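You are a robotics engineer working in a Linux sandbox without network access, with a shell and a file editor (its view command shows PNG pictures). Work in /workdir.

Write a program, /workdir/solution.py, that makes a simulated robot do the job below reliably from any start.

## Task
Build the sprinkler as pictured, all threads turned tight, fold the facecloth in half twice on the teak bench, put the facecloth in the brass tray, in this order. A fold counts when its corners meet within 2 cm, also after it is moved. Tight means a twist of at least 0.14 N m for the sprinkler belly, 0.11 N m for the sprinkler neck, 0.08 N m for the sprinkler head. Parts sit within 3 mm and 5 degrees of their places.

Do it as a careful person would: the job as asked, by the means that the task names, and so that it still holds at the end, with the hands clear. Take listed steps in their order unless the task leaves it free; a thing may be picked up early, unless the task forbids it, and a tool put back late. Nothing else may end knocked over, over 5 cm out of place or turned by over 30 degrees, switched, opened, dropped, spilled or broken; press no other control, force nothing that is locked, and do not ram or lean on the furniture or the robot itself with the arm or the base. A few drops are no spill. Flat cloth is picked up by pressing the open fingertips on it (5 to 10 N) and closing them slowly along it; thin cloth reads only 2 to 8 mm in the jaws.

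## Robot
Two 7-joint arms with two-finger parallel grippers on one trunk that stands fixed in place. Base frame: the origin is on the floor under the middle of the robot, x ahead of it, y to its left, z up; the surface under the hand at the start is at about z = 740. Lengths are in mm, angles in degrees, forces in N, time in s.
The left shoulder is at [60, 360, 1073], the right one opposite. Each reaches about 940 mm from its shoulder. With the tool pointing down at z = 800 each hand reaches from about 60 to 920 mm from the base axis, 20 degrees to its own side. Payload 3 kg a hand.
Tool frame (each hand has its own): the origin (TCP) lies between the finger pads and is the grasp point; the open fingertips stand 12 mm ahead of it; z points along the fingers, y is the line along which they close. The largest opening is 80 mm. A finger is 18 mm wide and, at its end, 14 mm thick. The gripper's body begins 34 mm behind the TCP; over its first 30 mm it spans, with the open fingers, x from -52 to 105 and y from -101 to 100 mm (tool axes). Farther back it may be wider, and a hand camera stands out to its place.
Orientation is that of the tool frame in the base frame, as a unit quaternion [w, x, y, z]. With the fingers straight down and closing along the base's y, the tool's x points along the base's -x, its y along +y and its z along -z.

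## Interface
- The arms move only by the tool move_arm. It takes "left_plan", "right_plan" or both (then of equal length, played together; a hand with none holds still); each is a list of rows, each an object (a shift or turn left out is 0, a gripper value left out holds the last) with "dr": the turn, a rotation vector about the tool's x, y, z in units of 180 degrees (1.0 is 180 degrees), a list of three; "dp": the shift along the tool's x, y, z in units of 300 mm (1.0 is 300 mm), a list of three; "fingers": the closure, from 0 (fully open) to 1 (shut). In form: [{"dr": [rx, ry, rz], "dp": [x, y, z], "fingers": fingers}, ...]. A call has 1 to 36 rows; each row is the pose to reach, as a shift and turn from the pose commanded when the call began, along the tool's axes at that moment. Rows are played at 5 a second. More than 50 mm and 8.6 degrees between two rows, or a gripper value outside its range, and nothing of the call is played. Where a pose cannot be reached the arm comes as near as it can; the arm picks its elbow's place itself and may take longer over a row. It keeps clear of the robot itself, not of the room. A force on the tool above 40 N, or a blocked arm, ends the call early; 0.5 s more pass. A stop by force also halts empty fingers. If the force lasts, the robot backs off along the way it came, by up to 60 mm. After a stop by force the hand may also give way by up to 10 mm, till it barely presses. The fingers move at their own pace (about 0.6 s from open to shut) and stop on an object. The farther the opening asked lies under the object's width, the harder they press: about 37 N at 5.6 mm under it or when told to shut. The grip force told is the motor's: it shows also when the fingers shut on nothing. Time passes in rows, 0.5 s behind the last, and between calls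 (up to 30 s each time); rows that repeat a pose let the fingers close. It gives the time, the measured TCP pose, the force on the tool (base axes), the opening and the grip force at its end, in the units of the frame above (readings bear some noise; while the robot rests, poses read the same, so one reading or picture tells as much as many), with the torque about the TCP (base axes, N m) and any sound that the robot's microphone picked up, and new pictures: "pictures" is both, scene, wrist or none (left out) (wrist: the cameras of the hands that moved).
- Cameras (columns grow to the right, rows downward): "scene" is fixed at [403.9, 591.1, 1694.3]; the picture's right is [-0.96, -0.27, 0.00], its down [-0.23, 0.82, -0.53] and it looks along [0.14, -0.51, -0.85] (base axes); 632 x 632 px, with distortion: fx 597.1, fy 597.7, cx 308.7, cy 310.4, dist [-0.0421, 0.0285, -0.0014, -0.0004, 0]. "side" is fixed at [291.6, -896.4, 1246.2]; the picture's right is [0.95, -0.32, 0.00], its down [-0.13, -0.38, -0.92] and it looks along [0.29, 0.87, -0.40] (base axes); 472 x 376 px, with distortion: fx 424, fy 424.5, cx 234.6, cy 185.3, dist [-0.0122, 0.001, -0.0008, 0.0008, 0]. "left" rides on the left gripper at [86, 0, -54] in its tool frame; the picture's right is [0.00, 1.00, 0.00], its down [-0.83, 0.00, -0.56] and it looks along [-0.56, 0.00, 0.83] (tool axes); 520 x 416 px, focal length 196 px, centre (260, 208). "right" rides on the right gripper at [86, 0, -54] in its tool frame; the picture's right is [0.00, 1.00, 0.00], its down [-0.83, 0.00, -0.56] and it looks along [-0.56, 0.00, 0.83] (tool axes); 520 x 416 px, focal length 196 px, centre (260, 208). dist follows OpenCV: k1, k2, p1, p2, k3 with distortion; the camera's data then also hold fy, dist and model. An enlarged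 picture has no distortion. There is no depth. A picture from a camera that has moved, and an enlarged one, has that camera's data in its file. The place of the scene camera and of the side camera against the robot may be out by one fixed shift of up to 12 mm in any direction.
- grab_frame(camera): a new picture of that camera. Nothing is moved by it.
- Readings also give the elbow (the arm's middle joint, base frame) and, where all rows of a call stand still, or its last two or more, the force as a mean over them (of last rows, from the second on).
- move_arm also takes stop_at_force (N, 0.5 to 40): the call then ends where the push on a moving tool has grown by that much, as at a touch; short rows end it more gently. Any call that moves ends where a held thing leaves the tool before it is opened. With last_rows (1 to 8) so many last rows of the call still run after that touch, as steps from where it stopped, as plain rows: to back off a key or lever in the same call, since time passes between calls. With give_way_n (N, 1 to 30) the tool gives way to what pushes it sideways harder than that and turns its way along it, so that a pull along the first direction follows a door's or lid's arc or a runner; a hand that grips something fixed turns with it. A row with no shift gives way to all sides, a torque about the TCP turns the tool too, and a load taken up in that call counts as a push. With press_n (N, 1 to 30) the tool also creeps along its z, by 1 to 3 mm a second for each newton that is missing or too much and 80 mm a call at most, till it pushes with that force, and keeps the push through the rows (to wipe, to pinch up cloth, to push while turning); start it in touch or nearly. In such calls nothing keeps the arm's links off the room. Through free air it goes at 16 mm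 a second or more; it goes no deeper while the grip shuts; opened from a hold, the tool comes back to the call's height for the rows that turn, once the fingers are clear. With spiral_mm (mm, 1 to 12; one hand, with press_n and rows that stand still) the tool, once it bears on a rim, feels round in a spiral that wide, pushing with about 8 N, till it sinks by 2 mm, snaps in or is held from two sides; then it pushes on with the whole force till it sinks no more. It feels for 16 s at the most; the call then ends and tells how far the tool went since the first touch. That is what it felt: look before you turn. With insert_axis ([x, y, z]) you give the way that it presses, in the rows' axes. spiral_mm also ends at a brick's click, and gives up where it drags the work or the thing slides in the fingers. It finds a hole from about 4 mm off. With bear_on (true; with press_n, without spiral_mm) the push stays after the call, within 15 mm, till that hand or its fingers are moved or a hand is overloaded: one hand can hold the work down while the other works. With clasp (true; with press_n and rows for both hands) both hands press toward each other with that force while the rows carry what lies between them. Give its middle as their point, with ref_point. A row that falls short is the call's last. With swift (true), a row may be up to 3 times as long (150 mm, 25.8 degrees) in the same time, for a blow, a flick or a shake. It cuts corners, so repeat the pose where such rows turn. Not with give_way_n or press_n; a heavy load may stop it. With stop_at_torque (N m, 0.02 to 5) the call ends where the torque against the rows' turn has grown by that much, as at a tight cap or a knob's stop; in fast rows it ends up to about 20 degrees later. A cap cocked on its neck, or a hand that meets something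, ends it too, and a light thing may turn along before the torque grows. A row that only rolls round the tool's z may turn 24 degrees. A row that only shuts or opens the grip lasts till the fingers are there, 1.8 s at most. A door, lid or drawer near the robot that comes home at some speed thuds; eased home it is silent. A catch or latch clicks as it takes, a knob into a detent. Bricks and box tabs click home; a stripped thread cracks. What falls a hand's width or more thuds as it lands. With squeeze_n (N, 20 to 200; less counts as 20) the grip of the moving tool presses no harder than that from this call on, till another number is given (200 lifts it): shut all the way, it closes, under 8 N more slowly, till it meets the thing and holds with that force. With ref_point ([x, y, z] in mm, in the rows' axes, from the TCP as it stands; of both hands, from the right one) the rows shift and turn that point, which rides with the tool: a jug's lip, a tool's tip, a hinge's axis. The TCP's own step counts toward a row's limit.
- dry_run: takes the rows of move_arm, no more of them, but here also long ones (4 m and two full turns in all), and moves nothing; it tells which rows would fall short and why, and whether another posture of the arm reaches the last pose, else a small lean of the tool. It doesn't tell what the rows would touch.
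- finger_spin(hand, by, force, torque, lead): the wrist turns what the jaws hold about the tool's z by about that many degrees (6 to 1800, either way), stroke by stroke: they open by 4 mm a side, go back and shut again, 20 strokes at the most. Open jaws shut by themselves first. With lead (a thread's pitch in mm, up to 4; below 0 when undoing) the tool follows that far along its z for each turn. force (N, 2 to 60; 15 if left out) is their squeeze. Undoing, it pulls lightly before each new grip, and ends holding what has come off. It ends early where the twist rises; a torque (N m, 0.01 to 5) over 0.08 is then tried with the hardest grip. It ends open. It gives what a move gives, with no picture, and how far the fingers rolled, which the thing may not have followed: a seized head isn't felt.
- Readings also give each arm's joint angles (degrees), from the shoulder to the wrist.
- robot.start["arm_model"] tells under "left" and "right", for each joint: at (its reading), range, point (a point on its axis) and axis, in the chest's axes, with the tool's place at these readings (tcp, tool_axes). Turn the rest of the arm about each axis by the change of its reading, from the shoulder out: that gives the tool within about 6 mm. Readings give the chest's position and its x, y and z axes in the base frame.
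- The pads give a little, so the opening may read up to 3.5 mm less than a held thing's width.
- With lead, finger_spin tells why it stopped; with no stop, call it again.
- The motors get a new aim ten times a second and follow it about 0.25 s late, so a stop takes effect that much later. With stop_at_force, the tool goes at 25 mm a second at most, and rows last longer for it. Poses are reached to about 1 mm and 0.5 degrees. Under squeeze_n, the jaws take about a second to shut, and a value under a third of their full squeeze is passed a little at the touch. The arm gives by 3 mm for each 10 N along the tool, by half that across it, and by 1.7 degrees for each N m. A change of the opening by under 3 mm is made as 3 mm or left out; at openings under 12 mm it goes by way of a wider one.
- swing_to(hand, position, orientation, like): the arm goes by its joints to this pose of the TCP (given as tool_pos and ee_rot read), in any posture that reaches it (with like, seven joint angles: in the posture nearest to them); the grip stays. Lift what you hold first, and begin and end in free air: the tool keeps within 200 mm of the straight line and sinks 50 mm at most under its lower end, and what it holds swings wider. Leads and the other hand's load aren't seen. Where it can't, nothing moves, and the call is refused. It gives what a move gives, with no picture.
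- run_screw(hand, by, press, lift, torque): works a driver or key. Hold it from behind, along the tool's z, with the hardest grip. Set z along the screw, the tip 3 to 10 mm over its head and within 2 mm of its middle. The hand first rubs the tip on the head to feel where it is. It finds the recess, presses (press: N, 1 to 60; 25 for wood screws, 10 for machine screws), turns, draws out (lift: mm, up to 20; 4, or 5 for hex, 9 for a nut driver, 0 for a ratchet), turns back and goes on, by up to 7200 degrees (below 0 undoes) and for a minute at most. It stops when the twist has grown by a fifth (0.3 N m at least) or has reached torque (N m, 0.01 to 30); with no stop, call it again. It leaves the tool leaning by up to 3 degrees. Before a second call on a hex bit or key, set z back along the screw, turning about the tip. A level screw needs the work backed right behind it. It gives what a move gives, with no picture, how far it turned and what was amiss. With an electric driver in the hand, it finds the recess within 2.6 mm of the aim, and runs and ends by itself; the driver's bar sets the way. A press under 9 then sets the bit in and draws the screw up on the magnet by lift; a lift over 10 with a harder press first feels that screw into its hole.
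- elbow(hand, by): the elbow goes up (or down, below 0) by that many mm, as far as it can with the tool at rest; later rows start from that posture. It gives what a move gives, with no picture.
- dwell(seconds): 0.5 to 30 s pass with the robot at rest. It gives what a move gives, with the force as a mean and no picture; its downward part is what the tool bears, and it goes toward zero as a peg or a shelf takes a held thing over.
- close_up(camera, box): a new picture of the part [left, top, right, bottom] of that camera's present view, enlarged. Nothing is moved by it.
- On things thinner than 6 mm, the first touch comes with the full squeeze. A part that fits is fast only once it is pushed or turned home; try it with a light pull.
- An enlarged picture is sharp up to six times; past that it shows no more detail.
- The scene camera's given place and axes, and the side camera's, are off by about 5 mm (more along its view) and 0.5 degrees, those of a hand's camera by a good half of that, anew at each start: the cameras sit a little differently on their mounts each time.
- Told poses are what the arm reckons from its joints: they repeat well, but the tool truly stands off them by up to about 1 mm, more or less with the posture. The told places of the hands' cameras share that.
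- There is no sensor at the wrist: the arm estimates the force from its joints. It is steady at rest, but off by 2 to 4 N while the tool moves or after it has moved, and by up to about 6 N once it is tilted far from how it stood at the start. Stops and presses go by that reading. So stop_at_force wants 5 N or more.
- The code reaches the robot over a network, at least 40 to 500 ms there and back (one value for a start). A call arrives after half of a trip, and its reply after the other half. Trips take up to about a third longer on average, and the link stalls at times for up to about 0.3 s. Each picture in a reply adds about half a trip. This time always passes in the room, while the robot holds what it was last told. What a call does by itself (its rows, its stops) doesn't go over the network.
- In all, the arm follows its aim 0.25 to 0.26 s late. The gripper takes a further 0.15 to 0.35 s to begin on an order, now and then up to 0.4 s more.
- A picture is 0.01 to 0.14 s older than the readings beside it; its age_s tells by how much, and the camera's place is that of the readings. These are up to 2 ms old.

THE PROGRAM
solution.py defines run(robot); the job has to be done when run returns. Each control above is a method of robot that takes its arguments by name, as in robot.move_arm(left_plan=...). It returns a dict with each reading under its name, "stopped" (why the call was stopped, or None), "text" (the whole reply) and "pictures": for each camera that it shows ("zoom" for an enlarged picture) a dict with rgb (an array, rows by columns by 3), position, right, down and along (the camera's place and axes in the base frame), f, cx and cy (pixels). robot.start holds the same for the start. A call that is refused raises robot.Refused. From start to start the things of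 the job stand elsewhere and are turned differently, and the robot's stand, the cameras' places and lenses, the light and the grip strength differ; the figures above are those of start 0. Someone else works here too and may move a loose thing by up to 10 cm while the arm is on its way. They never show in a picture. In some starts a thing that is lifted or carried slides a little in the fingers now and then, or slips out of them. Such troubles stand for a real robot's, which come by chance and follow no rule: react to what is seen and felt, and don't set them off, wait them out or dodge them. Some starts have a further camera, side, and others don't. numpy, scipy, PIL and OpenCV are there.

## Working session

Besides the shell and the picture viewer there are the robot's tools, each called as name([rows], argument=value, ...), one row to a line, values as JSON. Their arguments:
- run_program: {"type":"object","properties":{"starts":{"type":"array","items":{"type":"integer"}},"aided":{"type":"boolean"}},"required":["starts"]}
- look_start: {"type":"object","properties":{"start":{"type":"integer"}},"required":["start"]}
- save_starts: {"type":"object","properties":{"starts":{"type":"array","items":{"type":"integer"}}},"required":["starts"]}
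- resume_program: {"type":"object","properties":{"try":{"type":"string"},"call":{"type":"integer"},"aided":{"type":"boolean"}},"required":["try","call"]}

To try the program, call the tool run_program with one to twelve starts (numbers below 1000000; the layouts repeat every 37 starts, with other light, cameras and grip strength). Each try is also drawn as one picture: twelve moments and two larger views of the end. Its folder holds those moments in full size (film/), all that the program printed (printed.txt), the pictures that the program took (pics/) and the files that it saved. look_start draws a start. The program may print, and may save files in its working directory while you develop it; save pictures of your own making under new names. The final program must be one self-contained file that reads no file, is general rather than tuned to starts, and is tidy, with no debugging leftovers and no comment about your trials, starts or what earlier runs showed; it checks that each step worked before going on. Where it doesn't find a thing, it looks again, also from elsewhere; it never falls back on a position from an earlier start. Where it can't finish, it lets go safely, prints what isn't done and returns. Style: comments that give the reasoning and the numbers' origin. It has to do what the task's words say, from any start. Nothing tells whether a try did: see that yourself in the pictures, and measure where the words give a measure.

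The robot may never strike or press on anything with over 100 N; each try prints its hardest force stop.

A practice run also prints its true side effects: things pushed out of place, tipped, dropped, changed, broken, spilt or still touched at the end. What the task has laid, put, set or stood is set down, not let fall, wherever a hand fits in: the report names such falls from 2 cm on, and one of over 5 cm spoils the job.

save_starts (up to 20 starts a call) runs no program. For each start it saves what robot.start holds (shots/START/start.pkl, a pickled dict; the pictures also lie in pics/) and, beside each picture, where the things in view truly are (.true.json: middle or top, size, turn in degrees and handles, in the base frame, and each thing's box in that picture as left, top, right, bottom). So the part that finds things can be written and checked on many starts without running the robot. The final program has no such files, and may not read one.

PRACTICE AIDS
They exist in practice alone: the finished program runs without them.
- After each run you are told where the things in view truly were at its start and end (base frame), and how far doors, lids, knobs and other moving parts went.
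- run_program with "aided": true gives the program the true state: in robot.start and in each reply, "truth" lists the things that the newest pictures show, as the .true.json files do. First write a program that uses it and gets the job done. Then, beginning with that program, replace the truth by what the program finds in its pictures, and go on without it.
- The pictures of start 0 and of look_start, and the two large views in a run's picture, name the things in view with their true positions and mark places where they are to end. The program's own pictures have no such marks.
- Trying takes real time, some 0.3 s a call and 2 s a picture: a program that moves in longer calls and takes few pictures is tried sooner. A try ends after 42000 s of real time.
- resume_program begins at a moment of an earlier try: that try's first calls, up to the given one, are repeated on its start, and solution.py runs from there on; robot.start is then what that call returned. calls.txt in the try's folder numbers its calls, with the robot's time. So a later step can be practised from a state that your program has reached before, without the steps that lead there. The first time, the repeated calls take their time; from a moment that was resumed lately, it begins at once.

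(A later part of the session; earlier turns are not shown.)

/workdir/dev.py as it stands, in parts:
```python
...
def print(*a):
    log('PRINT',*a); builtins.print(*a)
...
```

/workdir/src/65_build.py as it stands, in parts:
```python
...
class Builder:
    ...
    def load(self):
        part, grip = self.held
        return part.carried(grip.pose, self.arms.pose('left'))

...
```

```bash
cd /workdir && sed -n 266,282p src/75_fold.py && cat src/00_head.py src/08_chain.py src/10_arms.py src/50_room.py
```

```text
            yaw = 70 - 45 * ((self.attempt + k) % 3)
            self.go('right', leaned('right', pose_at(spot + UP * 170, yaw)))
            if self.pinch('right', pose_at(spot, yaw), yaw + 90, TOPMOST._replace(opening=opening)):
                return
        raise Mishap('the pinches missed it')

    def draw_out(self):
        """Takes the cloth up and draws it down along the trail line. Returns whether it is held by a corner."""
        arms, line = self.arms, self.trail_line()
        corner = self.pick_up()
        # With the held corner pointing the way, the opposite one hangs behind and comes down flat.
        yaw = np.clip(wrap(arms.pose('right')[3] + line.yaw + 10 - corner.way - 40) + 40, -85, 170) if corner else 55
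        arms.move('right', pose_at(line.at(-130, 0, 520), yaw), stride=25, turn=6)
        # That corner hangs some 460 mm down. It touches at a slant and is drawn on, lest it tuck under.
        arms.move('right', *[leaned('right', pose_at(line.at(along, 0, height), yaw)) for along, height in (
            (-110, 490), (60, 415), (230, 330), (350, 250), (410, 190))], stride=20)
        check(self.holds('right'), 'it slipped from the hand')
"""Builds the sprinkler, folds the facecloth twice and lays it in the brass tray.

Lengths are in mm, angles in degrees, forces in N, all in the robot's base frame.
"""
import copy
import itertools
from collections import namedtuple

import cv2
import numpy as np
from scipy import ndimage, optimize, spatial
from scipy.spatial.transform import Rotation

BENCH = 740.0  # height of the bench top, as the task gives it
UP = np.array([0.0, 0.0, 1.0])


class Mishap(Exception):
    """A step did not turn out as planned; the caller looks again and has another go."""


# ---------------------------------------------------------------- geometry
# A pose is [x, y, z, yaw, pitch, roll]. With all angles 0 the fingers point down, close along
# the base's y, and the hand's camera is on the robot's side. Yaw is the hand's heading; it is
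# never wrapped, so that it also tells how far the wrist is wound. A positive pitch leans the
# hand's body toward its heading and raises the camera.
FINGERS_DOWN = np.diag([-1.0, 1.0, -1.0])


def pose_at(point, yaw=0.0, pitch=0.0, roll=0.0):
    return np.array([*point, yaw, pitch, roll], float)


def axes_of(pose):
    """The tool's x, y and z as columns; also for an array of poses."""
    return Rotation.from_euler('ZYX', pose[..., 3:], degrees=True).as_matrix() @ FINGERS_DOWN


def shifted(pose, shift):
    return pose + np.r_[shift, 0.0, 0.0, 0.0]


def backed(pose, distance):
    """The pose drawn back along its own fingers."""
    return shifted(pose, -distance * axes_of(pose)[:, 2])


def at_height(thing, z):
    """A point or a pose, brought to another height."""
    return np.r_[thing[:2], z, thing[3:]]


def norm(v):
    return np.linalg.norm(v, axis=-1)


def unit(v):
    return v / np.maximum(norm(v), 1e-9)[..., None]


def heading(degrees):
    angle = np.radians(degrees)
    return np.stack([np.cos(angle), np.sin(angle), 0 * angle], -1)


def bearing(v):
    return np.degrees(np.arctan2(v[1], v[0]))


def wrap(degrees):
    return (degrees + 180) % 360 - 180


def steps_through(ways, stride=40.0, turn=8.0):
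    """Cuts the legs between waypoints into even steps. Each waypoint has one pose a hand."""
    steps = []
    for a, b in zip(ways, ways[1:]):
        d = np.atleast_2d(b - a)
        count = int(np.ceil(max(norm(d[:, :3]).max() / stride,
                                (norm(d[:, 3:5]) + np.abs(d[:, 5])).max() / turn, 1)))
        steps += [a + (b - a) * k / count for k in range(1, count + 1)]
    return np.array(steps)


# ---------------------------------------------------------------- the arms' joints and links
# Balls that fill the links, measured from pictures: the joint that they count from (0 is the
# shoulder's), two (joint's axis, distance) steps from it, and the radius. The forearm bows out
# to one side of the wrist.
LINK_BALLS = [
    (2, (2, 50), (3, 0), 62), (3, (3, 55), (4, 0), 58), (3, (3, -55), (4, 0), 58),  # elbow
    (4, (4, 310), (5, 0), 60), (4, (4, 230), (5, 0), 60), (4, (4, 160), (5, -50), 50),  # forearm
    (4, (4, 85), (5, -85), 42), (4, (4, 0), (5, -82), 54), (4, (4, 0), (5, -30), 54),
    (4, (4, 0), (5, 8), 52), (6, (6, 140), (5, 0), 52), (6, (6, 90), (5, 0), 50),  # wrist
    (6, (6, 35), (5, 0), 52)]


class Chain:
    """One arm's kinematics, from the model that the robot tells. Angles are in degrees."""

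    def __init__(self, start, hand):
        model = start['arm_model'][hand]
        chest, turn = np.array(start['chest position']), np.array(start['chest axes'])
        self.mirror = 1 if hand == 'left' else -1  # the right arm is the left one's mirror image
        self.told = np.array(model['at'], float)
        self.low, self.high = np.array(model['range'], float).T
        self.points = chest + np.array([*model['point'], model['tcp']]) @ turn
        self.axes = unit(np.array(model['axis']) @ turn)
        self.tool = (np.array(model['tool_axes']) @ turn).T

    def forward(self, joints):
        """A point on each joint's axis and, last, the TCP; the joints' axes; the tool's axes."""
        turns = Rotation.from_rotvec(self.axes * (joints - self.told)[:, None], degrees=True).as_matrix()
        points, axes, turn = self.points.copy(), self.axes.copy(), np.eye(3)
        for k in range(7):
            axes[k] = turn @ self.axes[k]
            turn = turn @ turns[k]
            points[k + 1] = points[k] + turn @ (self.points[k + 1] - self.points[k])
        return points, axes, turn @ self.tool

    def track(self, joints, poses):
        """The joints at each of these near poses, or None if one is out of reach.

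        The robot, too, turns its joints as little as it can, which sets where the elbow goes.
        """
        postures = []
        low, high = np.minimum(self.low + 3, joints - 1), np.maximum(self.high - 3, joints + 1)
        for pose, wanted in zip(poses, axes_of(poses)):
            for _ in range(6):
                points, axes, tool = self.forward(joints)
                miss = np.r_[(pose[:3] - points[7]) / 300, np.cross(tool.T, wanted.T).sum(0) / 2]
                if norm(miss) < 0.005:
                    break
                slopes = np.c_[np.cross(axes, points[7] - points[:7]) / 300, axes]
                step = slopes @ np.linalg.solve(slopes.T @ slopes + 1e-4 * np.eye(6), miss)
                joints = joints + np.degrees(step)
            if norm(miss) > 0.005 or (joints < low).any() or (joints > high).any():
                return None
            postures.append(joints)
        return postures

    def balls(self, joints):
        """The links as balls: their centres and radii."""
        points, axes, _ = self.forward(joints)
        centres = [points[joint] + self.mirror * (axes[first] * far + axes[second] * aside)
                   for joint, (first, far), (second, aside), _ in LINK_BALLS]
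        return np.array(centres), np.array([ball[3] for ball in LINK_BALLS])


# ---------------------------------------------------------------- the arms
HANDS = ('left', 'right')
WIDE_OPEN = 80.0
GIVE = 0.3  # mm that the arm gives along the tool for each newton, as the task gives it


def closure(opening):
    return float(np.clip(1 - opening / WIDE_OPEN, 0, 1))


class Arms:
    """Moves the hands by poses in the base frame and keeps the newest readings."""

    def __init__(self, robot):
        self.robot = robot
        self.reply = robot.start
        self.yaw_near = dict.fromkeys(HANDS, 0.0)
        self.chain = {hand: Chain(robot.start, hand) for hand in HANDS}

    def pose(self, hand):
        w, x, y, z = self.reply[hand + '_ee_rot']
        turn = Rotation.from_quat([x, y, z, w]) * Rotation.from_matrix(FINGERS_DOWN)
        yaw, pitch, roll = turn.as_euler('ZYX', degrees=True)
        yaw = self.yaw_near[hand] + wrap(yaw - self.yaw_near[hand])
        return pose_at(self.reply[hand + '_tool_pos'], yaw, pitch, roll)

    def joints(self, hand):
        return np.array(self.reply[hand + '_joint angles'], float)

    def width(self, hand):
        return self.reply[hand + '_grip_width']

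    def push(self, hand):
        """How hard the tool presses along its fingers."""
        return -axes_of(self.pose(hand))[:, 2] @ self.reply[hand + '_contact_force']

    def rows(self, hand, poses, opening=None):
        """Poses as rows of move_arm, which count from the present pose along the tool's axes."""
        now = self.pose(hand)
        axes = axes_of(now)
        shifts = (poses[:, :3] - now[:3]) @ axes / 300
        turns = Rotation.from_matrix(axes.T @ axes_of(poses)).as_rotvec() / np.pi
        for before, turn in zip(turns, turns[1:]):
            if norm(turn - before) > 1:  # past half a turn a rotation vector flips over
                turn -= 2 * unit(turn)
        grip = {} if opening is None else {'fingers': closure(opening)}
        return [{'dp': p.tolist(), 'dr': r.tolist(), **grip} for p, r in zip(shifts, turns)]

    def play(self, plans, **options):
        """One call of move_arm. Returns whether it ran to its end."""
        self.reply = self.robot.move_arm(**{hand + '_plan': rows for hand, rows in plans.items()},
                                         **options)
        return not self.reply['stopped']

    def glide(self, ways, opening=None, stride=40.0, turn=8.0, **options):
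        """Takes one hand or both through their waypoints. Returns whether they got there."""
        hands = list(ways)
        points = np.array([[self.pose(hand), *ways[hand]] for hand in hands]).swapaxes(0, 1)
        steps = steps_through(points, stride, turn)
        for first in range(0, len(steps), 36):
            part = steps[first:first + 36]
            plans = {hand: self.rows(hand, part[:, k], opening) for k, hand in enumerate(hands)}
            self.yaw_near.update({hand: part[len(part) // 2, k, 3] for k, hand in enumerate(hands)})
            if not self.play(plans, **options):
                return False
            # A row out of reach ends the call without a stop being told.
            miss = np.array([self.pose(hand) for hand in hands]) - part[-1]
            if norm(miss[:, :3]).max() > 12 or np.abs(miss[:, 4]).max() > 4:
                return False
        return True

    def move_all(self, ways, **options):
        if not self.glide(ways, **options):
            raise Mishap(self.reply['stopped'] or 'a pose was out of reach')

    def move(self, hand, *ways, **options):
        self.move_all({hand: ways}, **options)

    def settle(self, hand, pose):
        """Moves, then makes up for what the arm fell short by."""
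        self.move(hand, pose)
        if norm((self.pose(hand) - pose)[:3]) > 0.3:
            self.move(hand, pose)

    def feel(self, hand, *ways, stride=5.0):
        """Moves slowly and stops at a touch. Returns whether something was touched."""
        # The force reads up to 4 N off in motion, so 6 N is the lightest sure touch.
        return not self.glide({hand: ways}, stride=stride, stop_at_force=6)

    def grip(self, hands, opening, **options):
        self.play({hand: [{'fingers': closure(opening)}] * 3 for hand in hands}, **options)

    def advance(self, hand, distance):
        """Shifts the tool along its fingers, or back for a distance below 0."""
        count = int(abs(distance) // 30) + 1
        return self.play({hand: [{'dp': [0, 0, distance * k / count / 300]}
                                 for k in range(1, count + 1)]})

    def roll(self, hand, angle, pace=22.0, **options):
        """Turns a hand that points down about its fingers; above 0 is clockwise from above."""
        count = int(np.ceil(abs(angle) / pace))
        self.yaw_near[hand] = self.pose(hand)[3] - angle / 2
        return self.play({hand: [{'dr': [0, 0, angle * k / count / 180]}
                                 for k in range(1, count + 1)]}, **options)

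    def ease(self, hand):
        """Takes back the push that a pressing call leaves on."""
        self.advance(hand, -GIVE * max(self.push(hand) - 1, 0))

    def raise_elbow(self, hand):
        """Move by move the elbow drifts to one side; this brings it back over the arm."""
        points = self.chain[hand].forward(self.joints(hand))[0]
        if abs((points[3] - points[0]) @ unit(np.cross(points[4] - points[0], UP))) > 60:
            self.reply = self.robot.elbow(hand=hand, by=100)

    def unwind(self, hand):
        """Takes the posture that the arm had at the start; the hand stays where it is."""
        self.raise_elbow(hand)
        self.reply = self.robot.swing_to(
            hand=hand, position=self.reply[hand + '_tool_pos'],
            orientation=self.reply[hand + '_ee_rot'], like=self.chain[hand].told.tolist())

    def reaches(self, hand, *ways):
        """Whether the arm could follow these waypoints from its present posture."""
        steps = steps_through([self.pose(hand), *ways], stride=400, turn=45)
        reply = self.robot.dry_run(**{hand + '_plan': self.rows(hand, steps[:36])})
        return 'short' not in reply['text']


# ---------------------------------------------------------------- keeping clear
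SHOULDER = {'left': np.array([60.0, 360.0, 1073.0]), 'right': np.array([60.0, -360.0, 1073.0])}
WRIST_BACK = 207.0  # from the TCP to the wrist's joint, by the arm's model
WOUND_UP, UNWOUND = 95.0, -150.0  # yaws, counted from the arm's heading, short of joint 7's ends


def arm_heading(hand, point):
    return bearing(point[:3] - SHOULDER[hand])


def in_reach(hand, pose):
    """A quick rule, drawn from dry runs, for the poses that an arm takes without changing posture."""
    wrist = backed(pose, WRIST_BACK)[:3]
    return (290 < norm(wrist - SHOULDER[hand]) < 725
            and UNWOUND - 8 < pose[3] - arm_heading(hand, wrist) < WOUND_UP + 8)


def block_gap(pose, opening, points):
    """The least distance from the hand to these points."""
    blocks = hand_blocks(opening)
    local = ((points - pose[:3]) @ axes_of(pose))[:, None]
    local = local[norm(local[:, 0] - [0, 0, -50]) < 165]
    return norm(np.maximum(np.maximum(blocks[:, 0] - local, local - blocks[:, 1]), 0)).min(initial=40)


def block_corners(pose, opening):
    blocks = hand_blocks(opening)
    corners = blocks[:, list(itertools.product((0, 1), repeat=3)), [0, 1, 2]].reshape(-1, 3)
    return pose[:3] + corners @ axes_of(pose).T


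Stance = namedtuple('Stance', 'hand pose joints')
Route = namedtuple('Route', 'ways end')


def stance(arms, hand):
    return Stance(hand, arms.pose(hand), arms.joints(hand))


class Room:
    """The things on the bench, for the hands and the arms to keep clear of."""

    def __init__(self, layout, chains):
        self.layout, self.chains = layout, chains
        self.solids = layout.solids()
        self.parts = {}  # by name; the foot stands for all that is built on it

    def others(self, name):
        return [part for key, part in self.parts.items() if key != name]

    def obstacles(self, but=None):
        return np.vstack([self.solids] + [part.surface() for part in self.others(but)])

    def ball_gap(self, centres, radii, points):
        """The least distance from these balls to the points, the wall and the ground."""
        gaps = [spatial.distance.cdist(centres, points).min(1), self.layout.wall - centres[:, 1],
                centres[:, 2] - self.layout.floor(centres)]
        return (np.min(gaps, axis=0) - radii).min()

    def gap(self, pose, opening, points, load=None):
        """The hand's least distance to the points and the wall; below 0 if it is too low."""
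        corners = block_corners(pose, opening)
        if (corners[:, 2] < self.layout.floor(corners) + 1).any():
            return -1.0
        gaps = [block_gap(pose, opening, points), self.layout.wall - 10 - corners[:, 1].max()]
        if load:
            gaps.append(self.ball_gap(load.centre[None], load.shape.reach, points))
        return min(gaps)

    def lets_in(self, hand, pose, opening, points, margin):
        """Whether the hand can come to this pose both from above and along its fingers."""
        way = [pose, *(backed(pose, d) for d in (20, 45, 70)),
               *(shifted(start, UP * d) for start in (pose, backed(pose, 60)) for d in (30, 70, 120))]
        return all(in_reach(hand, stage) for stage in way[:4]) and all(
            self.gap(stage, opening, points) >= margin for stage in way)

    def trace(self, start, ways, points):
        """The stance after these waypoints, if the joints get there and the links stay clear."""
        chain = self.chains[start.hand]
        postures = chain.track(start.joints, steps_through([start.pose, *ways], turn=12))
        # An arm that is nearer than 15 mm to something already may at least move away.
        margin = min(15, self.ball_gap(*chain.balls(start.joints), points) - 3)
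        if postures and all(self.ball_gap(*chain.balls(q), points) > margin for q in postures[::-1]):
            return Stance(start.hand, ways[-1], postures[-1])
        return None

    def route(self, start, goal, opening, load=None):
        """The lowest way up, across and down to a pose that is clear, or None."""
        points = self.obstacles(load and load.shape.name)

        def crossings():
            for z in start.pose[2] + np.arange(0, 330, 30):
                first, last = at_height(start.pose, z), at_height(goal, max(z, goal[2]))
                upright = [np.r_[pose[:4], 0, 0] for pose in (first, last)]
                for ways in ([first, last], [first, *upright, last]):
                    if all(self.gap(pose, opening, points, load and load.carried(start.pose, pose)) > 18
                           for pose in steps_through(ways, stride=25, turn=12)):
                        yield ways

        for ways in itertools.islice(crossings(), 5):
            end = self.trace(start, [*ways, goal], points)
            if end:
                return Route(ways, end)
        return None


def straighten(arms, room, hand, beyond=50):
    """Move by move the shoulder's joints wind up against each other; this undoes it in time."""
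    if np.abs(arms.joints(hand)[[0, 2]]).max() > beyond:
        # Here the upper arm stands upright, so those joints turn back without moving the hand.
        travel(arms, room, hand, pose_at(SHOULDER[hand] + [530, 0, 20]))
        arms.unwind(hand)
        log('  unwound', arms.joints(hand), arms.pose(hand))


LOOSE_TOP = BOARD_TOP + NECK.height + 30  # under this the TCP may meet a thing that was moved


def travel(arms, room, hand, goal, opening=None, load=None):
    """Takes the hand up, across and down to a pose."""
    widest = max(arms.width(hand), opening or 0)
    route = room.route(stance(arms, hand), goal, widest, load)
    if not route:
        arms.raise_elbow(hand)
        route = room.route(stance(arms, hand), goal, widest, load)
    if not route:
        raise Mishap('there was no clear way')
    first, *ways = route.ways
    if first[2] > arms.pose(hand)[2] + 1:
        arms.move(hand, first)
    arms.move(hand, *ways, at_height(goal, np.clip(LOOSE_TOP, goal[2], ways[-1][2])), opening=opening)
    if arms.pose(hand)[2] > goal[2] + 2 and arms.feel(hand, goal):
        raise Mishap('something was in the way')
```

```bash
cd /workdir && cat dev.py ef.py e15.py e16.py e5.py mk.sh; cat tools/reach.py tools/ed.py tools/folds.py tools/f2.py
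```

```text
# ---- dev hooks
import builtins, pickle, time
SPY=None
def fmt(a):
    if isinstance(a,Part):
        t=SPY.truth.get(a.shape.name) if SPY else None
        e=' err%s/%d'%(fmt(a.at(SH0[a.shape.name].height/2)-t['centre']),t['tilt']) if t else ''
        return '%s%s t%.0f az%.0f%s'%(a.shape.name,fmt(a.centre.round()),a.tilt,bearing(a.axis),e)
    if isinstance(a,(np.ndarray,list,tuple)): return '['+' '.join(fmt(x) for x in a)+']'
    if isinstance(a,(float,np.floating)): return ('%.2f'%a if abs(a)<1 else '%.1f'%a).rstrip('0').rstrip('.')
    return str(a)
SH0={s.name:s for s in (FOOT,BELLY,THIMBLE,NECK,COLLAR,HEAD)}
def log(*a):
    with open('log.txt','a') as f: builtins.print('%4.0f'%(SPY.t if SPY else 0),'#%d'%(SPY.n if SPY else 0),*map(fmt,a),file=f)
def print(*a):
    log('PRINT',*a); builtins.print(*a)
def extra(r):
    std=('time_s','left_','right_','chest','left joints','right joints','stops so far','head pan','hardest press')
    return [l[:200] for l in r['text'].split('\n') if not l.startswith(std)]
class Spy:
    def __init__(s,robot):
        global SPY; SPY=s
        s.robot=robot; s.start=robot.start; s.Refused=robot.Refused; s.truth={}; s.shots=[]; s.moves=[]; s.tag=''; s.t=0; s.n=0; s.w=80; s.note(robot.start)
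    def note(s,r):
        s.t=r.get('time_s') or s.t; s.w={h:r.get(h+'_grip_width') for h in HANDS} if r.get('left_grip_width') is not None else s.w
        for t in r.get('truth') or []: s.truth[t['name'].split()[-1] if t['name']!='towel tray' else 'towel']=t
    def __getattr__(s,name):
        f=getattr(s.robot,name)
        def call(**kw):
            r=f(**kw); s.note(r); s.n+=1
            if name in('grab_frame','close_up'):
                for p in r['pictures'].values():
                    s.shots.append((s.n,{k:v for k,v in p.items() if k!='rgb'},dict(s.truth),s.w.get(kw['camera'],80)))
            elif name!='dry_run':
                s.moves.append((s.n,name,kw,{k:v for k,v in r.items() if k not in('pictures','truth')}))
                e=[x for x in extra(r) if 'changed by as much' not in x and x.strip()]
                if e: log('   !',e)
            return r
        return call
    def dump(s): pickle.dump(s.shots,open('shots.pkl','wb')); pickle.dump(({k:v for k,v in s.start.items() if k!='pictures'},s.moves),open('moves.pkl','wb'))
def guarded(f):
    def run(robot):
        R=Spy(robot)
        try: f(R)
        except Exception:
            import traceback; log(traceback.format_exc())
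        finally: R.dump()
    return run
def true_room(A,T):
    L=Layout.__new__(Layout); b=T['board']; t=T['tray']; l=T['leaflet']; B=T['bench']['top']
    L.board=Oblong(b['centre'],b['yaw']+90,BOARD_SIZE); L.tray=Oblong(t['centre'],t['yaw']+90,TRAY_SIZE)
    L.leaflet=Oblong(np.array(l['centre'])-83*heading(l['yaw']+90),l['yaw']+90,(30,420)); L.front=B[0]-399; L.wall=B[1]+650
    room=Room(L,A.chain); room.parts['foot']=stack_at(np.array(T['foot']['centre']),5)
    return room
def true_corners(tag='',camera='scene'):
    SPY.truth.pop('facecloth',None)
    for c in (camera,'right','left'):
        SPY.grab_frame(camera=c)
        if 'facecloth' in SPY.truth: break
    t=SPY.truth['facecloth']; C=np.array(t['own_corners'],float)
    if tag: log(tag,C.round(),'open',t['lies_open'],'top',t['top_z'])
    return C
HEAPS=np.array([[704,-246,515,-354],[684,-247,483,-332],[725,-187,582,-333],[737,-280,624,-464],[649,-425,464,-555],[651,-269,481,-411],[630,-316,434,-398],[771,-332,567,-401],[662,-291,469,-396],[814,-305,614,-367],[679,-233,563,-405],[587,-252,380,-331],[612,-318,495,-483],[701,-219,527,-353],[646,-187,477,-335],[635,-211,490,-341],[603,-316,468,-459],[609,-222,429,-343],[666,-256,469,-328],[687,-291,504,-419],[729,-224,544,-341],[755,-194,563,-284],[718,-334,538,-450],[616,-169,452,-315],[733,-302,622,-501],[670,-261,484,-370],[592,-218,425,-359],[631,-246,483,-403],[731,-375,546,-491],[688,-211,517,-330],[621,-198,430,-288],[665,-201,556,-398],[627,-328,454,-451],[684,-203,540,-345],[735,-326,571,-472],[774,-217,584,-333],[764,-239,589,-365]])
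def layout_index(C): return int(norm(HEAPS-np.r_[C[1][:2],C[3][:2]]).argmin())
def probe(tag,o):
    if tag in('tail','piece','corner','trail','third') and 'facecloth' in SPY.truth: C=np.array(SPY.truth['facecloth']['own_corners'],float)
    else:
        try: C=true_corners('','scene' if tag in('stretched','steep') else 'right')
        except KeyError: return
    if tag=='corner': k=norm(C-o.tip).argmin(); log('   corner',o.tip[:2],o.way,o.clear,'T',k,(C[k]-o.tip).round()); return
    d=spatial.distance.squareform(spatial.distance.pdist(C[:,:2])); t=SPY.truth['facecloth']
    log('   T',tag,((C-o.start)@o.axes.T).round(),'max',d.max().round(),'open',t['lies_open'],'top',t['top_z']-BENCH)
def dev_folder(R):
    A=Arms(R); E=Eyes(A); T=dict(R.truth)
    if 'leaflet' not in T: T['leaflet']=dict(centre=[T['board']['centre'][0]+400,T['board']['centre'][1],0],yaw=-90)
    room=true_room(A,T); foot=room.parts['foot']=stack_at(np.array(T['foot']['centre']),0)
    views=[]; spot=at_height(foot.centre+[-60,150,0],1040); b=bearing(foot.centre-spot)
    for d in (-25,25):
        A.move('left',pose_at(spot,b+d)); views.append(E.closer('left',foot.envelope(18)))
    m=np.zeros(6); align(views,foot,(0,0,0,0),(12,8,6,4,3,2,1.5,1,0.7,0.7),m); E.mount['left']=m
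    return Folder(A,E,room)
def attempts(F,n,rest=lambda F,span:F.put_in_tray(F.fold_across(F.fold_lengthwise(span)))):
    for _ in range(n):
        try: rest(F,F.spread_out()); log('DONE'); return True
        except Mishap as m: print('Facecloth:',m)
        finally: F.attempt+=1
@guarded
def run(R):
    F=dev_folder(R); attempts(F,3); F.let_go()
VARIANTS=dict(A=dict(h=30,tilt=1,fast=1),B=dict(h=50,tilt=0,fast=1),C=dict(h=8,tilt=-1.25,fast=0),D=dict(h=30,tilt=-1.25,fast=0),E=dict(h=30,tilt=0,fast=2))
def soft_inspect(F,edge,layers):
    length,width=2*CLOTH_LONG/layers,CLOTH_SHORT/2
    F.arms.move('right',pose_at(edge.at(length/4+100,width/2,190),edge.yaw+90,10),opening=WIDE_OPEN)
    view=F.eyes.closer('right',edge.at([-40,length+40],[[-40],[width+40]]).reshape(-1,3))
    c,full=measure_piece(view,edge,length,width,layers*CLOTH_THICK); log('  piece',c,full); probe('piece',edge)
    return Edge(edge.at(*c[0]),edge.at(*c[1]))
def trial(F,pad,home,name,S):
    v=VARIANTS[name]; A=F.arms; inset=S.inset; log('V',name,S.openings[0])
    S.least=6
    if not F.scoop_up(S,pad,inset,FAR_FINGER): return soft_inspect(F,pad,4)
    def carry(edge,*st,stride): A.move('right',*[S.pose(edge,a,h,FAR_FINGER,tilt=t) for a,h,t in st],stride=stride)
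    carry(pad,(inset+12,55,1),(163,182,1),(183,222,1),stride=12)
    line=Edge(home.start,home.start+heading(home.yaw-9)); h=v['h']; t=v['tilt']
    carry(line,(233,242,1),(233,212,1),stride=25); carry(line,(223,182,1),(173,142,1),stride=15)
    a=inset+0.55*max(h-5,0)
    carry(line,*([(inset+40,75,1)] if h<40 else [(inset+55,95,1)]),(a,S.pile+h,t),stride=12)
    probe('down',line)
    if v['fast']==1: A.grip(['right'],WIDE_OPEN); A.move('right',shifted(A.pose('right'),UP*35),pose_at(A.pose('right')[:3]+UP*100,line.yaw+90),stride=15)
    else:
        P=np.array([S.pose(line,a,S.pile+h,FAR_FINGER,k,t*S.tilts[-1]/S.tilts[k]) for k in range(len(S.openings))])
        if v['fast']==2: P[:,2]+=np.linspace(40,0,len(P))
        F.let_down(S,P)
    return soft_inspect(F,home,4)
@guarded
def run(R):
    F=dev_folder(R); k=layout_index(np.array(R.truth['facecloth']['own_corners'])); i=ORDER.index(k); log('layout',k,i)
    for _ in range(2):
        try: pad=F.fold_across(F.fold_lengthwise(F.spread_out())); break
        except Mishap as m:
            print('Facecloth:',m); F.attempt+=1
            if R.t>330: return
    else: return
    e=F.strip_edge(); home=Edge(e.at(20,25),e.at(220,25)); S=Scoop(4,(66,78)[i%2])
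    for j in range(5):
        straighten(F.arms,F.room,'right',40); F.go('right',pose_at(pad.at(150,70,190),pad.yaw+90))
        pad=trial(F,pad,home,'ABCDE'[(i//2+i%2*2+j)%5],S)
        if R.t>560: break
    log('DONE')
ORDER=[25,11,20,4,6,22,9,0,31,12,3,5]
@guarded
def run(R):
    A=Arms(R); E=Eyes(A)
    p=A.pose('right'); A.move('right',at_height(p,max(p[2],1060)),pose_at([450,-450,1060]))
    B=Builder(A,E)
    log('RESULT',B.build())
#!/bin/bash
# mk.sh part1.py part2.py ... -> solution.py
cat "$@" > /workdir/solution.py
# offline: runs the Folder's choreography on a fake robot that only tracks the joints. usage: reach.py [layouts] [D along]
exec(open('/workdir/tools/lay.py').read().split("if __name__")[0])
def probe(*a): pass
def log(*a): pass
DA=float(sys.argv[2]) if len(sys.argv)>2 else 50
class FA:
    def __init__(s,room):
        s.room=room; s.chain=CH; s.p={h:pose_at(S0[h+'_tool_pos']) for h in HANDS}; s.q={h:CH[h].told.copy() for h in HANDS}; s.w={h:80 for h in HANDS}; s.robot=s; s.worst={}; s.pts=room.obstacles(); s.tag=''; s.reply={h+k:0 for h in HANDS for k in('_finger_force','_contact_force')}
    def dwell(s,**k): pass
    def pose(s,h): return s.p[h].copy()
    def joints(s,h): return s.q[h]
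    def width(s,h): return s.w[h]
    def note(s,k,v):
        import inspect
        if v<s.worst.get(k,(1e9,))[0]: s.worst[k]=(round(v),'/'.join([f.function for f in inspect.stack(0) if f.function in dir(Folder) and f.function not in('go','spread_out')][:2]),*s.p['left'][:3].round().astype(int).tolist(),*s.p['right'][:3].round().astype(int).tolist())
    def glide(s,ways,**k):
        if 'stop_at_force' in k:
            a=np.array([s.p[h] for h in HANDS]); b=np.array([ways[h][0] for h in HANDS]); d0=norm((a[0]-a[1])[:3]); d1=norm((b[0]-b[1])[:3]); t=(d1-40-d0)/(d1-d0)
            s.move_all({h:[p] for h,p in zip(HANDS,a+(b-a)*t)}); return False
        s.move_all(ways); return True
    def move_all(s,ways,opening=None,**k):
        hands=list(ways); pts=np.array([[s.p[h],*ways[h]] for h in hands]).swapaxes(0,1)
        for st in steps_through(pts,40,10):
            for h,p in zip(hands,st):
                q=CH[h].track(s.q[h],p[None])
                if q is None: s.note('FAIL '+h,-norm(backed(p,207)[:3]-SHOULDER[h])); s.worst['q']=(0,s.q[h].round().tolist(),p.round().tolist())
                else: s.q[h]=q[0]
                s.note('joint '+h,min((s.q[h]-CH[h].low).min(),(CH[h].high-s.q[h]).min())); s.p[h]=p; s.note('reach '+h,800-norm(backed(p,207)[:3]-SHOULDER[h]))
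                s.note('link',s.room.ball_gap(*CH[h].balls(s.q[h]),s.pts))
                if p[2]>800: s.note('hand',s.room.gap(p,40,s.pts))
            B=[CH[h].balls(s.q[h]) for h in HANDS]
            B=[(np.vstack([c,s.p[h][:3]+np.array([[0,-65,-65],[0,65,-65],[65,0,-70]])@axes_of(s.p[h]).T]),np.r_[r,42,42,45]) for (c,r),h in zip(B,HANDS)]
            s.note('arms',(spatial.distance.cdist(B[0][0],B[1][0])-B[0][1][:,None]-B[1][1]).min())
    def move(s,h,*w,**k): s.move_all({h:w},**k)
    def feel(s,h,*w,**k): s.move(h,*[at_height(x,max(x[2],755)) for x in w]); return False
    def grip(s,*a,**k): pass
    def raise_elbow(s,h):
        c=CH[h]; P=c.forward(s.q[h])[0]; z0=P[3][2]
        if abs((P[3]-P[0])@unit(np.cross(P[4]-P[0],UP)))<=60: return
        for _ in range(200):
            P,ax,_=c.forward(s.q[h]); J=np.c_[np.cross(ax,P[7]-P[:7])/300,ax].T; n=np.linalg.svd(J)[2][-1]
            g=(np.cross(ax[:3],P[3]-P[:3])[:,2])@n[:3]; q=c.track(s.q[h]+np.sign(g)*n*1.5,s.p[h][None])
            if not q or c.forward(q[0])[0][3][2]<=P[3][2] or P[3][2]>z0+100: break
            s.q[h]=q[0]
    def play(s,*a,**k): return True
    def rows(s,*a): return []
    def unwind(s,h): s.q[h]=CH[h].track(CH[h].told,steps_through([pose_at(S0[h+'_tool_pos']),s.p[h]]))[-1]
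def check(*a): pass
def stripe_shown(*a): return 1
TA=float(sys.argv[4]) if len(sys.argv)>4 else 0
WAY=float(sys.argv[3]) if len(sys.argv)>3 else -135
class F2(Folder):
    def holds(s,h): return False
    def pinch(s,h,*a): s.arms.w[h]=a[2].least+1; Folder.pinch(s,h,*a); return True
    def find_tail(s,*k):
        e=s.strip_edge(); return Edge(e.at(TA,25),e.at(TA+397,25)),0
    def pick_up(s):
        straighten(s.arms,s.room,'right',25)
        s.go('right',pose_at((s.front+300,s.end+230,1100),pitch=15)); s.take_corner('right',Corner(np.array([s.front+350,s.end+200,740]),36,1),[130]); s.arms.move('right',leaned('right',pose_at((s.front+310,s.end+170,1260),s.arms.pose('right')[3])))
        s.k=getattr(s,'k',0)+1; return Corner(0,WAY+s.arms.pose('right')[3],1) if s.k>1 else None
    def scoop_up(s,sc,edge,along,finger):
        s.arms.w['right']=sc.least+1; Folder.scoop_up(s,sc,edge,along,finger); s.arms.move('right',*sc.poses(edge,along,sc.pile,finger)); return True
    def let_down(s,sc,P): s.arms.move('right',*P[::-1]); Folder.let_down(s,sc,P)
    def inspect(s,edge,*h):
        try: Folder.inspect(s,edge,*h)
        except AttributeError: pass
        return edge
    def corner_near(s,h,spot,reach,ways): return Corner(s.trail_line().at(DA,100) if reach==150 else spot,np.mean(ways),1)
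class FE:
    def closer(s,*a): return None
    def whole(s,*a): return None
for k in (map(int,sys.argv[1].split(',')) if len(sys.argv)>1 and sys.argv[1]!='all' else range(37)):
    R=ROOMS[k]; A=FA(R); F=F2(A,FE(),R); find_tray=lambda v:R.layout.tray; F.calibrated=True
    try:
        F.put_in_tray(F.fold_across(F.fold_lengthwise(F.spread_out()))); F.let_go()
    except Mishap as e:
        import traceback; print('MISHAP',e,[f.name for f in traceback.extract_tb(e.__traceback__)][1:])
    lim={'reach left':15,'reach right':15,'link':40,'hand':28,'arms':50,'joint left':8,'joint right':8}
    print(k,{a:b for a,b in A.worst.items() if b[0]<lim.get(a,1)})
def edit(f,*pairs):
    s=open(f).read()
    for a,b in pairs:
        assert s.count(a)==1,(f,s.count(a),a); s=s.replace(a,b)
    open(f,'w').write(s)
def block(f,start,end,new):
    s=open(f).read(); i=s.index(start); j=s.index(end,i) if end else len(s); open(f,'w').write(s[:i]+new+s[j:])
# folds.py RUN: truth of strip, pad and tray for each finished cycle. Corners as near-low, near-top, far-top, far-low.
import sys,glob,re,numpy as np
def arr(s): return np.array([float(x) if x not in('-','') else 0 for x in re.sub(r'[\[\]]','',s).split(' ')])
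def spread(C): return np.linalg.norm(C[:,None,:2]-C[None,:,:2],axis=-1).max()
f=lambda v:'(%3.0f,%3.0f)'%(v[0],v[1])
for d in sorted(glob.glob(f'/workdir/runs/{sys.argv[1]}_start*')):
    T=[];order=None
    for l in open(d+'/log.txt'):
        m=re.match(r'\s*(\d+) #(\d+)\s+(.*)',l)
        if not m: continue
        n,t=m[2],m[3]
        if t.startswith('T tail'):
            C=arr(re.search(r'\[\[.*\]\]',t)[0]).reshape(4,3); low=np.argsort(C[:,2])[:2]; a,b=low[np.argsort(C[low,0])]; order=[a,a^1,b^1,b]; T=[]; W=[]
        elif t.startswith('pinched') and order: W.append(t.split()[7])
        elif t.startswith('T piece'): T.append((n,arr(re.search(r'\[\[.*\]\]',t)[0]).reshape(4,3)[order],list(W))); W=[]
        elif t.startswith(('DONE','PRINT')) and T:
            S=T[0][1]; out=f"{d.split('start')[1]:>3} {''.join(map(str,order))} #{T[0][0]:>3} n{f(S[1]-S[0])} f{f(S[2]-S[3])}"
            last=None
            for n,C,w in T[1:]:
                if abs(C[3,0]-C[0,0])>200: continue
                if last is not None and np.abs((C-C[0])-(last-last[0])).max()<3 and not w: continue
                out+=f" | {'/'.join(w)} #{n} "+''.join(f(C[k]-C[0]) for k in(1,2,3))+' %2.0f'%spread(C); last=C
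            print(out); T=[]
# f2.py RUN: corners (near-low absolute; near-top, far-top, far-low relative) through fold 2 and the carry
import sys,glob,re,numpy as np
def arr(s): return np.array([float(x) if x not in('-','') else 0 for x in re.sub(r'[\[\]]','',s).split(' ')])
f=lambda v:'(%3.0f,%3.0f,%2.0f)'%tuple(v)
for d in sorted(glob.glob(f'/workdir/runs/{sys.argv[1]}_start*')):
    if sys.argv[2:] and d.split('start')[1] not in sys.argv[2:]: continue
    order=None
    for l in open(d+'/log.txt'):
        m=re.match(r'\s*(\d+) #(\d+)\s+(.*)',l)
        if not m: continue
        n,t=m[2],m[3]
        if t.startswith('T tail'):
            C=arr(re.search(r'\[\[.*\]\]',t)[0]).reshape(4,3); low=np.argsort(C[:,2])[:2]; a,b=low[np.argsort(C[low,0])]; order=[a,a^1,b^1,b]; w=''
        elif t.startswith('piece'): p=re.sub(r'\.\d\b','',t[6:])
        elif t.startswith('pinched') and order: w=' '.join(t.split()[4:])
        elif t.startswith('T ') and order and t.split()[1] in('piece','scooped','arch','lifted','down'):
            C=arr(re.search(r'\[\[.*\]\]',t)[0]).reshape(4,3)[order]; k=t.split()[1]
            print(d.split('start')[1],'#'+n,k[:5],*map(f,C),p if k=='piece' else w if k=='scooped' else '')
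```

```bash
cd /workdir && python3 tools/f2.py 049 25 11 | grep piece | cut -c1-90; cat src/70_cloth.py; python3 - <<'E'
import json,glob
f=sorted(glob.glob('/workdir/shots/0/pics/*scene*.true.json'))[0]
for t in json.load(open(f)) if isinstance(json.load(open(f)),list) else json.load(open(f)).get('things',[]):
    if 'cloth' in t['name'] or 'tray' in t['name']: print(t)
E
```

```text
11 #113 piece ( -2,  2, 3) ( -6, -0, 8) (381,  2, 9) (396,  4, 3) [[-11 -0] [393 -0] [-10 
11 #126 piece ( 14, -2, 3) (  9, -4, 8) ( 11,  2,17) ( 17,  5,30) [[10 -1] [208 -11] [13 1
11 #142 piece (-10,  7, 3) (-10,  5, 9) (  1, 10,16) (  6, 14,22) [[-6 10] [186 -1] [-19 1
11 #158 piece ( -2, 24, 3) ( 11,  0,16) ( 22,  9,36) ( 25, 13,54) [[-1 -7] [185 11] [-6 14
11 #177 piece ( 37, 15, 3) ( 28, -5,29) ( 37, 17,43) ( 37, 23,48) [[-4 -10] [195 13] [15 1
11 #192 piece ( 45,  4, 5) ( 36, -9,18) ( 47, 13,27) ( 51, 16,32) [[-0 -5] [208 12] [24 14
11 #207 piece ( 20,-21, 3) ( 44,-22,18) ( 51,  4,24) ( 62,  3,23) [[4 -20] [212 8] [23 140
25 #89 piece ( -1,  5, 3) ( -5, 11, 9) (383, -1, 8) (397,  6, 3) [[-12 8] [395 -2] [-5 138
25 #102 piece ( 15, -5, 3) (  9, -6, 8) (  7,  5,23) ( 19,  8,30) [[9 3] [211 -8] [19 140]
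25 #117 piece (  7,  1, 3) (  3,  6, 7) (  1, 14,14) ( 12, 15,26) [[7 11] [198 -4] [2 142]
25 #132 piece ( 26,-11, 3) ( 13,  3,11) ( 10, 11,21) ( 13, 17,43) [[-0 4] [203 18] [-2 146
25 #148 piece (  7,-14, 3) ( -8,  8, 3) ( -3, 19,15) (  8, 20,29) [[0 -3] [194 4] [-12 147
25 #167 piece ( 10, -5, 3) (  2, 15, 3) ( 10, 24,32) ( 20, 30,46) [[-12 2] [199 16] [-10 1
25 #183 piece ( 21, -7, 7) (  5, 15, 3) ( 21, 29,22) ( 26, 35,35) [[11 2] [214 16] [-2 143


# ---------------------------------------------------------------- the facecloth in pictures
CLOTH_LONG, CLOTH_SHORT, CLOTH_THICK = 397.0, 280.0, 5.0  # measured from pictures
HEM_HUE = np.array([-0.22, 0.33])

Corner = namedtuple('Corner', 'tip way clear')  # `way` is the bearing that the tip points along


def cloth_measure(view):
    """Above 0 on the cloth, pink or white; below 0 on teak, brass, the floor and the green table."""
    red, blue = tint(view).transpose(2, 0, 1)
    return np.clip(np.minimum(blue - 0.22 - 0.55 * np.maximum(red + 0.1, 0), red + 0.36) / 0.035, -1, 1)


def pink_measure(view):
    """Above 0 on the pink alone, even against the red floor; 0 where glare leaves no hue."""
    red, blue = view.hue.transpose(2, 0, 1)
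    pink = np.clip(np.minimum(red + blue - 0.28, 2 * blue + 0.25) / 0.12, -1, 1)
    return np.where(view.rgb[..., 0] > 250, np.maximum(pink, 0), pink)


def largest_patch(mask):
    labels = ndimage.label(ndimage.binary_opening(mask, iterations=2))[0]
    return labels == np.bincount(labels.ravel(), minlength=2)[1:].argmax() + 1


def wedge(first, last, size):
    """Weights, on a grid of 1.5 mm, just inside and just outside the angle between two bearings."""
    near = Chart([-45] * 2, [46] * 2, 1.5).points(0.0)
    outside = (near @ np.transpose([heading(first - 90), heading(last + 90)])).max(-1)
    weight = np.abs(outside) * np.exp(-0.5 * ((outside / 3.5) ** 2 + (norm(near) / size) ** 2))
    return [np.float32(part / part.sum()) for part in (weight * (outside < 0), weight * (outside > 0))]


def find_corner(view, chart, allowed, ways, white=0.0):
    """The clearest right angle in the outline of cloth that lies flat on the bench.

    `white` is the weight given to a white hem in the corner: a fold can look like a corner too.
    """
    level = BENCH + CLOTH_THICK / 2
    drawn = chart.draw([view], cloth_measure, level)
    hem = chart.draw([view], lambda view: likeness(tint(view), HEM_HUE), level)
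    corners = []
    for way in ways:
        inner, outer = wedge(way + 135, way + 225, 22)
        clear = cv2.filter2D(drawn, -1, (inner - outer) / 2)
        score = allowed * (clear + white * cv2.filter2D(hem, -1, inner)) / (1 + white / 2)
        i, j = np.unravel_index(score.argmax(), score.shape)
        corners.append(Corner(np.array([chart.x[i], chart.y[j], BENCH]), way, score[i, j]))
    return max(corners, key=lambda corner: corner.clear)


class Edge:
    """A straight edge on the bench, with axes along it, across it to its right, and up."""

    def __init__(self, start, end):
        self.start, self.length = at_height(start, BENCH), norm((end - start)[:2])
        self.yaw = bearing(end - start)
        self.axes = np.array([heading(self.yaw), heading(self.yaw - 90), UP])

    def at(self, along, across, height=0.0):
        return self.start + np.stack(np.broadcast_arrays(along, across, height), -1) @ self.axes


def stripe_shown(view, corner):
    """How much white shows in the middle of the long edge that runs off to a corner's left.

    The stripe ends there, unless another part of the cloth lies over it.
    """
    edge = Edge(corner.tip, corner.tip + heading(corner.way + 135))
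    pixels = view.project(edge.at(*np.mgrid[155:235, -45:-2], CLOTH_THICK))
    return (sample(np.float32(likeness(tint(view), HEM_HUE)), pixels) * view.shows(pixels)).mean()


def measure_piece(view, edge, length, width, height):
    """The four corners of the folded cloth that lies along an edge, and how well it fills them.

    The corners come as (along, across): both on the edge's own side, then both on the other.
    """
    along, across = np.mgrid[-50:length + 50:1.0, -50:width + 50:1.0]
    pixels = view.project(edge.at(along, across, height))
    cloth = sample(np.float32(cloth_measure(view)), pixels) * view.shows(pixels) > 0
    # Past the bench's edge the robot's grey foot may show; it has the hem's hue but is darker.
    red = sample(view.rgb[..., 0].copy(), pixels)
    cloth = largest_patch(cloth & (red > 0.62 * np.percentile(red * cloth, 80)))
    if cloth.sum() < length * width / 2:
        raise Mishap('the cloth was not where it had been laid')
    cells = np.c_[along[cloth], across[cloth]]
    corners = []
    for way in np.array([(-1, -1), (1, -1), (-1, 1), (1, 1)]):
        # Each corner is where the two edges near it meet; its very tip may be round.
        outward = cells * way
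        near = outward[(outward > outward[outward.sum(1).argmax()] - 45).all(1)]
        corners.append(np.percentile(near, 99, axis=0) * way)
    corners = np.array(corners)
    return corners, len(cells) / cv2.contourArea(np.float32(corners[[0, 1, 3, 2]]))
{'name': 'facecloth', 'centre': [634.0, -340.0, 760.0], 'corners': [[515.0, -354.0, 746.0], [699.0, -423.0, 761.0], [755.0, -381.0, 755.0], [580.0, -236.0, 763.0]], 'top_z': 799.0, 'own_corners': [[616.0, -240.0, 772.0], [704.0, -246.0, 743.0], [710.0, -295.0, 743.0], [515.0, -354.0, 746.0]], 'lies_open': 0.29, 'box': [272, 130, 370, 205]}
{'name': 'towel tray', 'top': [544.0, -3.0, 744.0], 'size': [204.0, 274.0], 'yaw': -78.0}
{'name': 'brass tray', 'centre': [544.0, -3.0, 749.0], 'size': [210.0, 280.0, 18.0], 'yaw': -78.0, 'tilt': 0, 'foot_top_z': [740.0, 758.0], 'box': [294, 314, 395, 355]}
```

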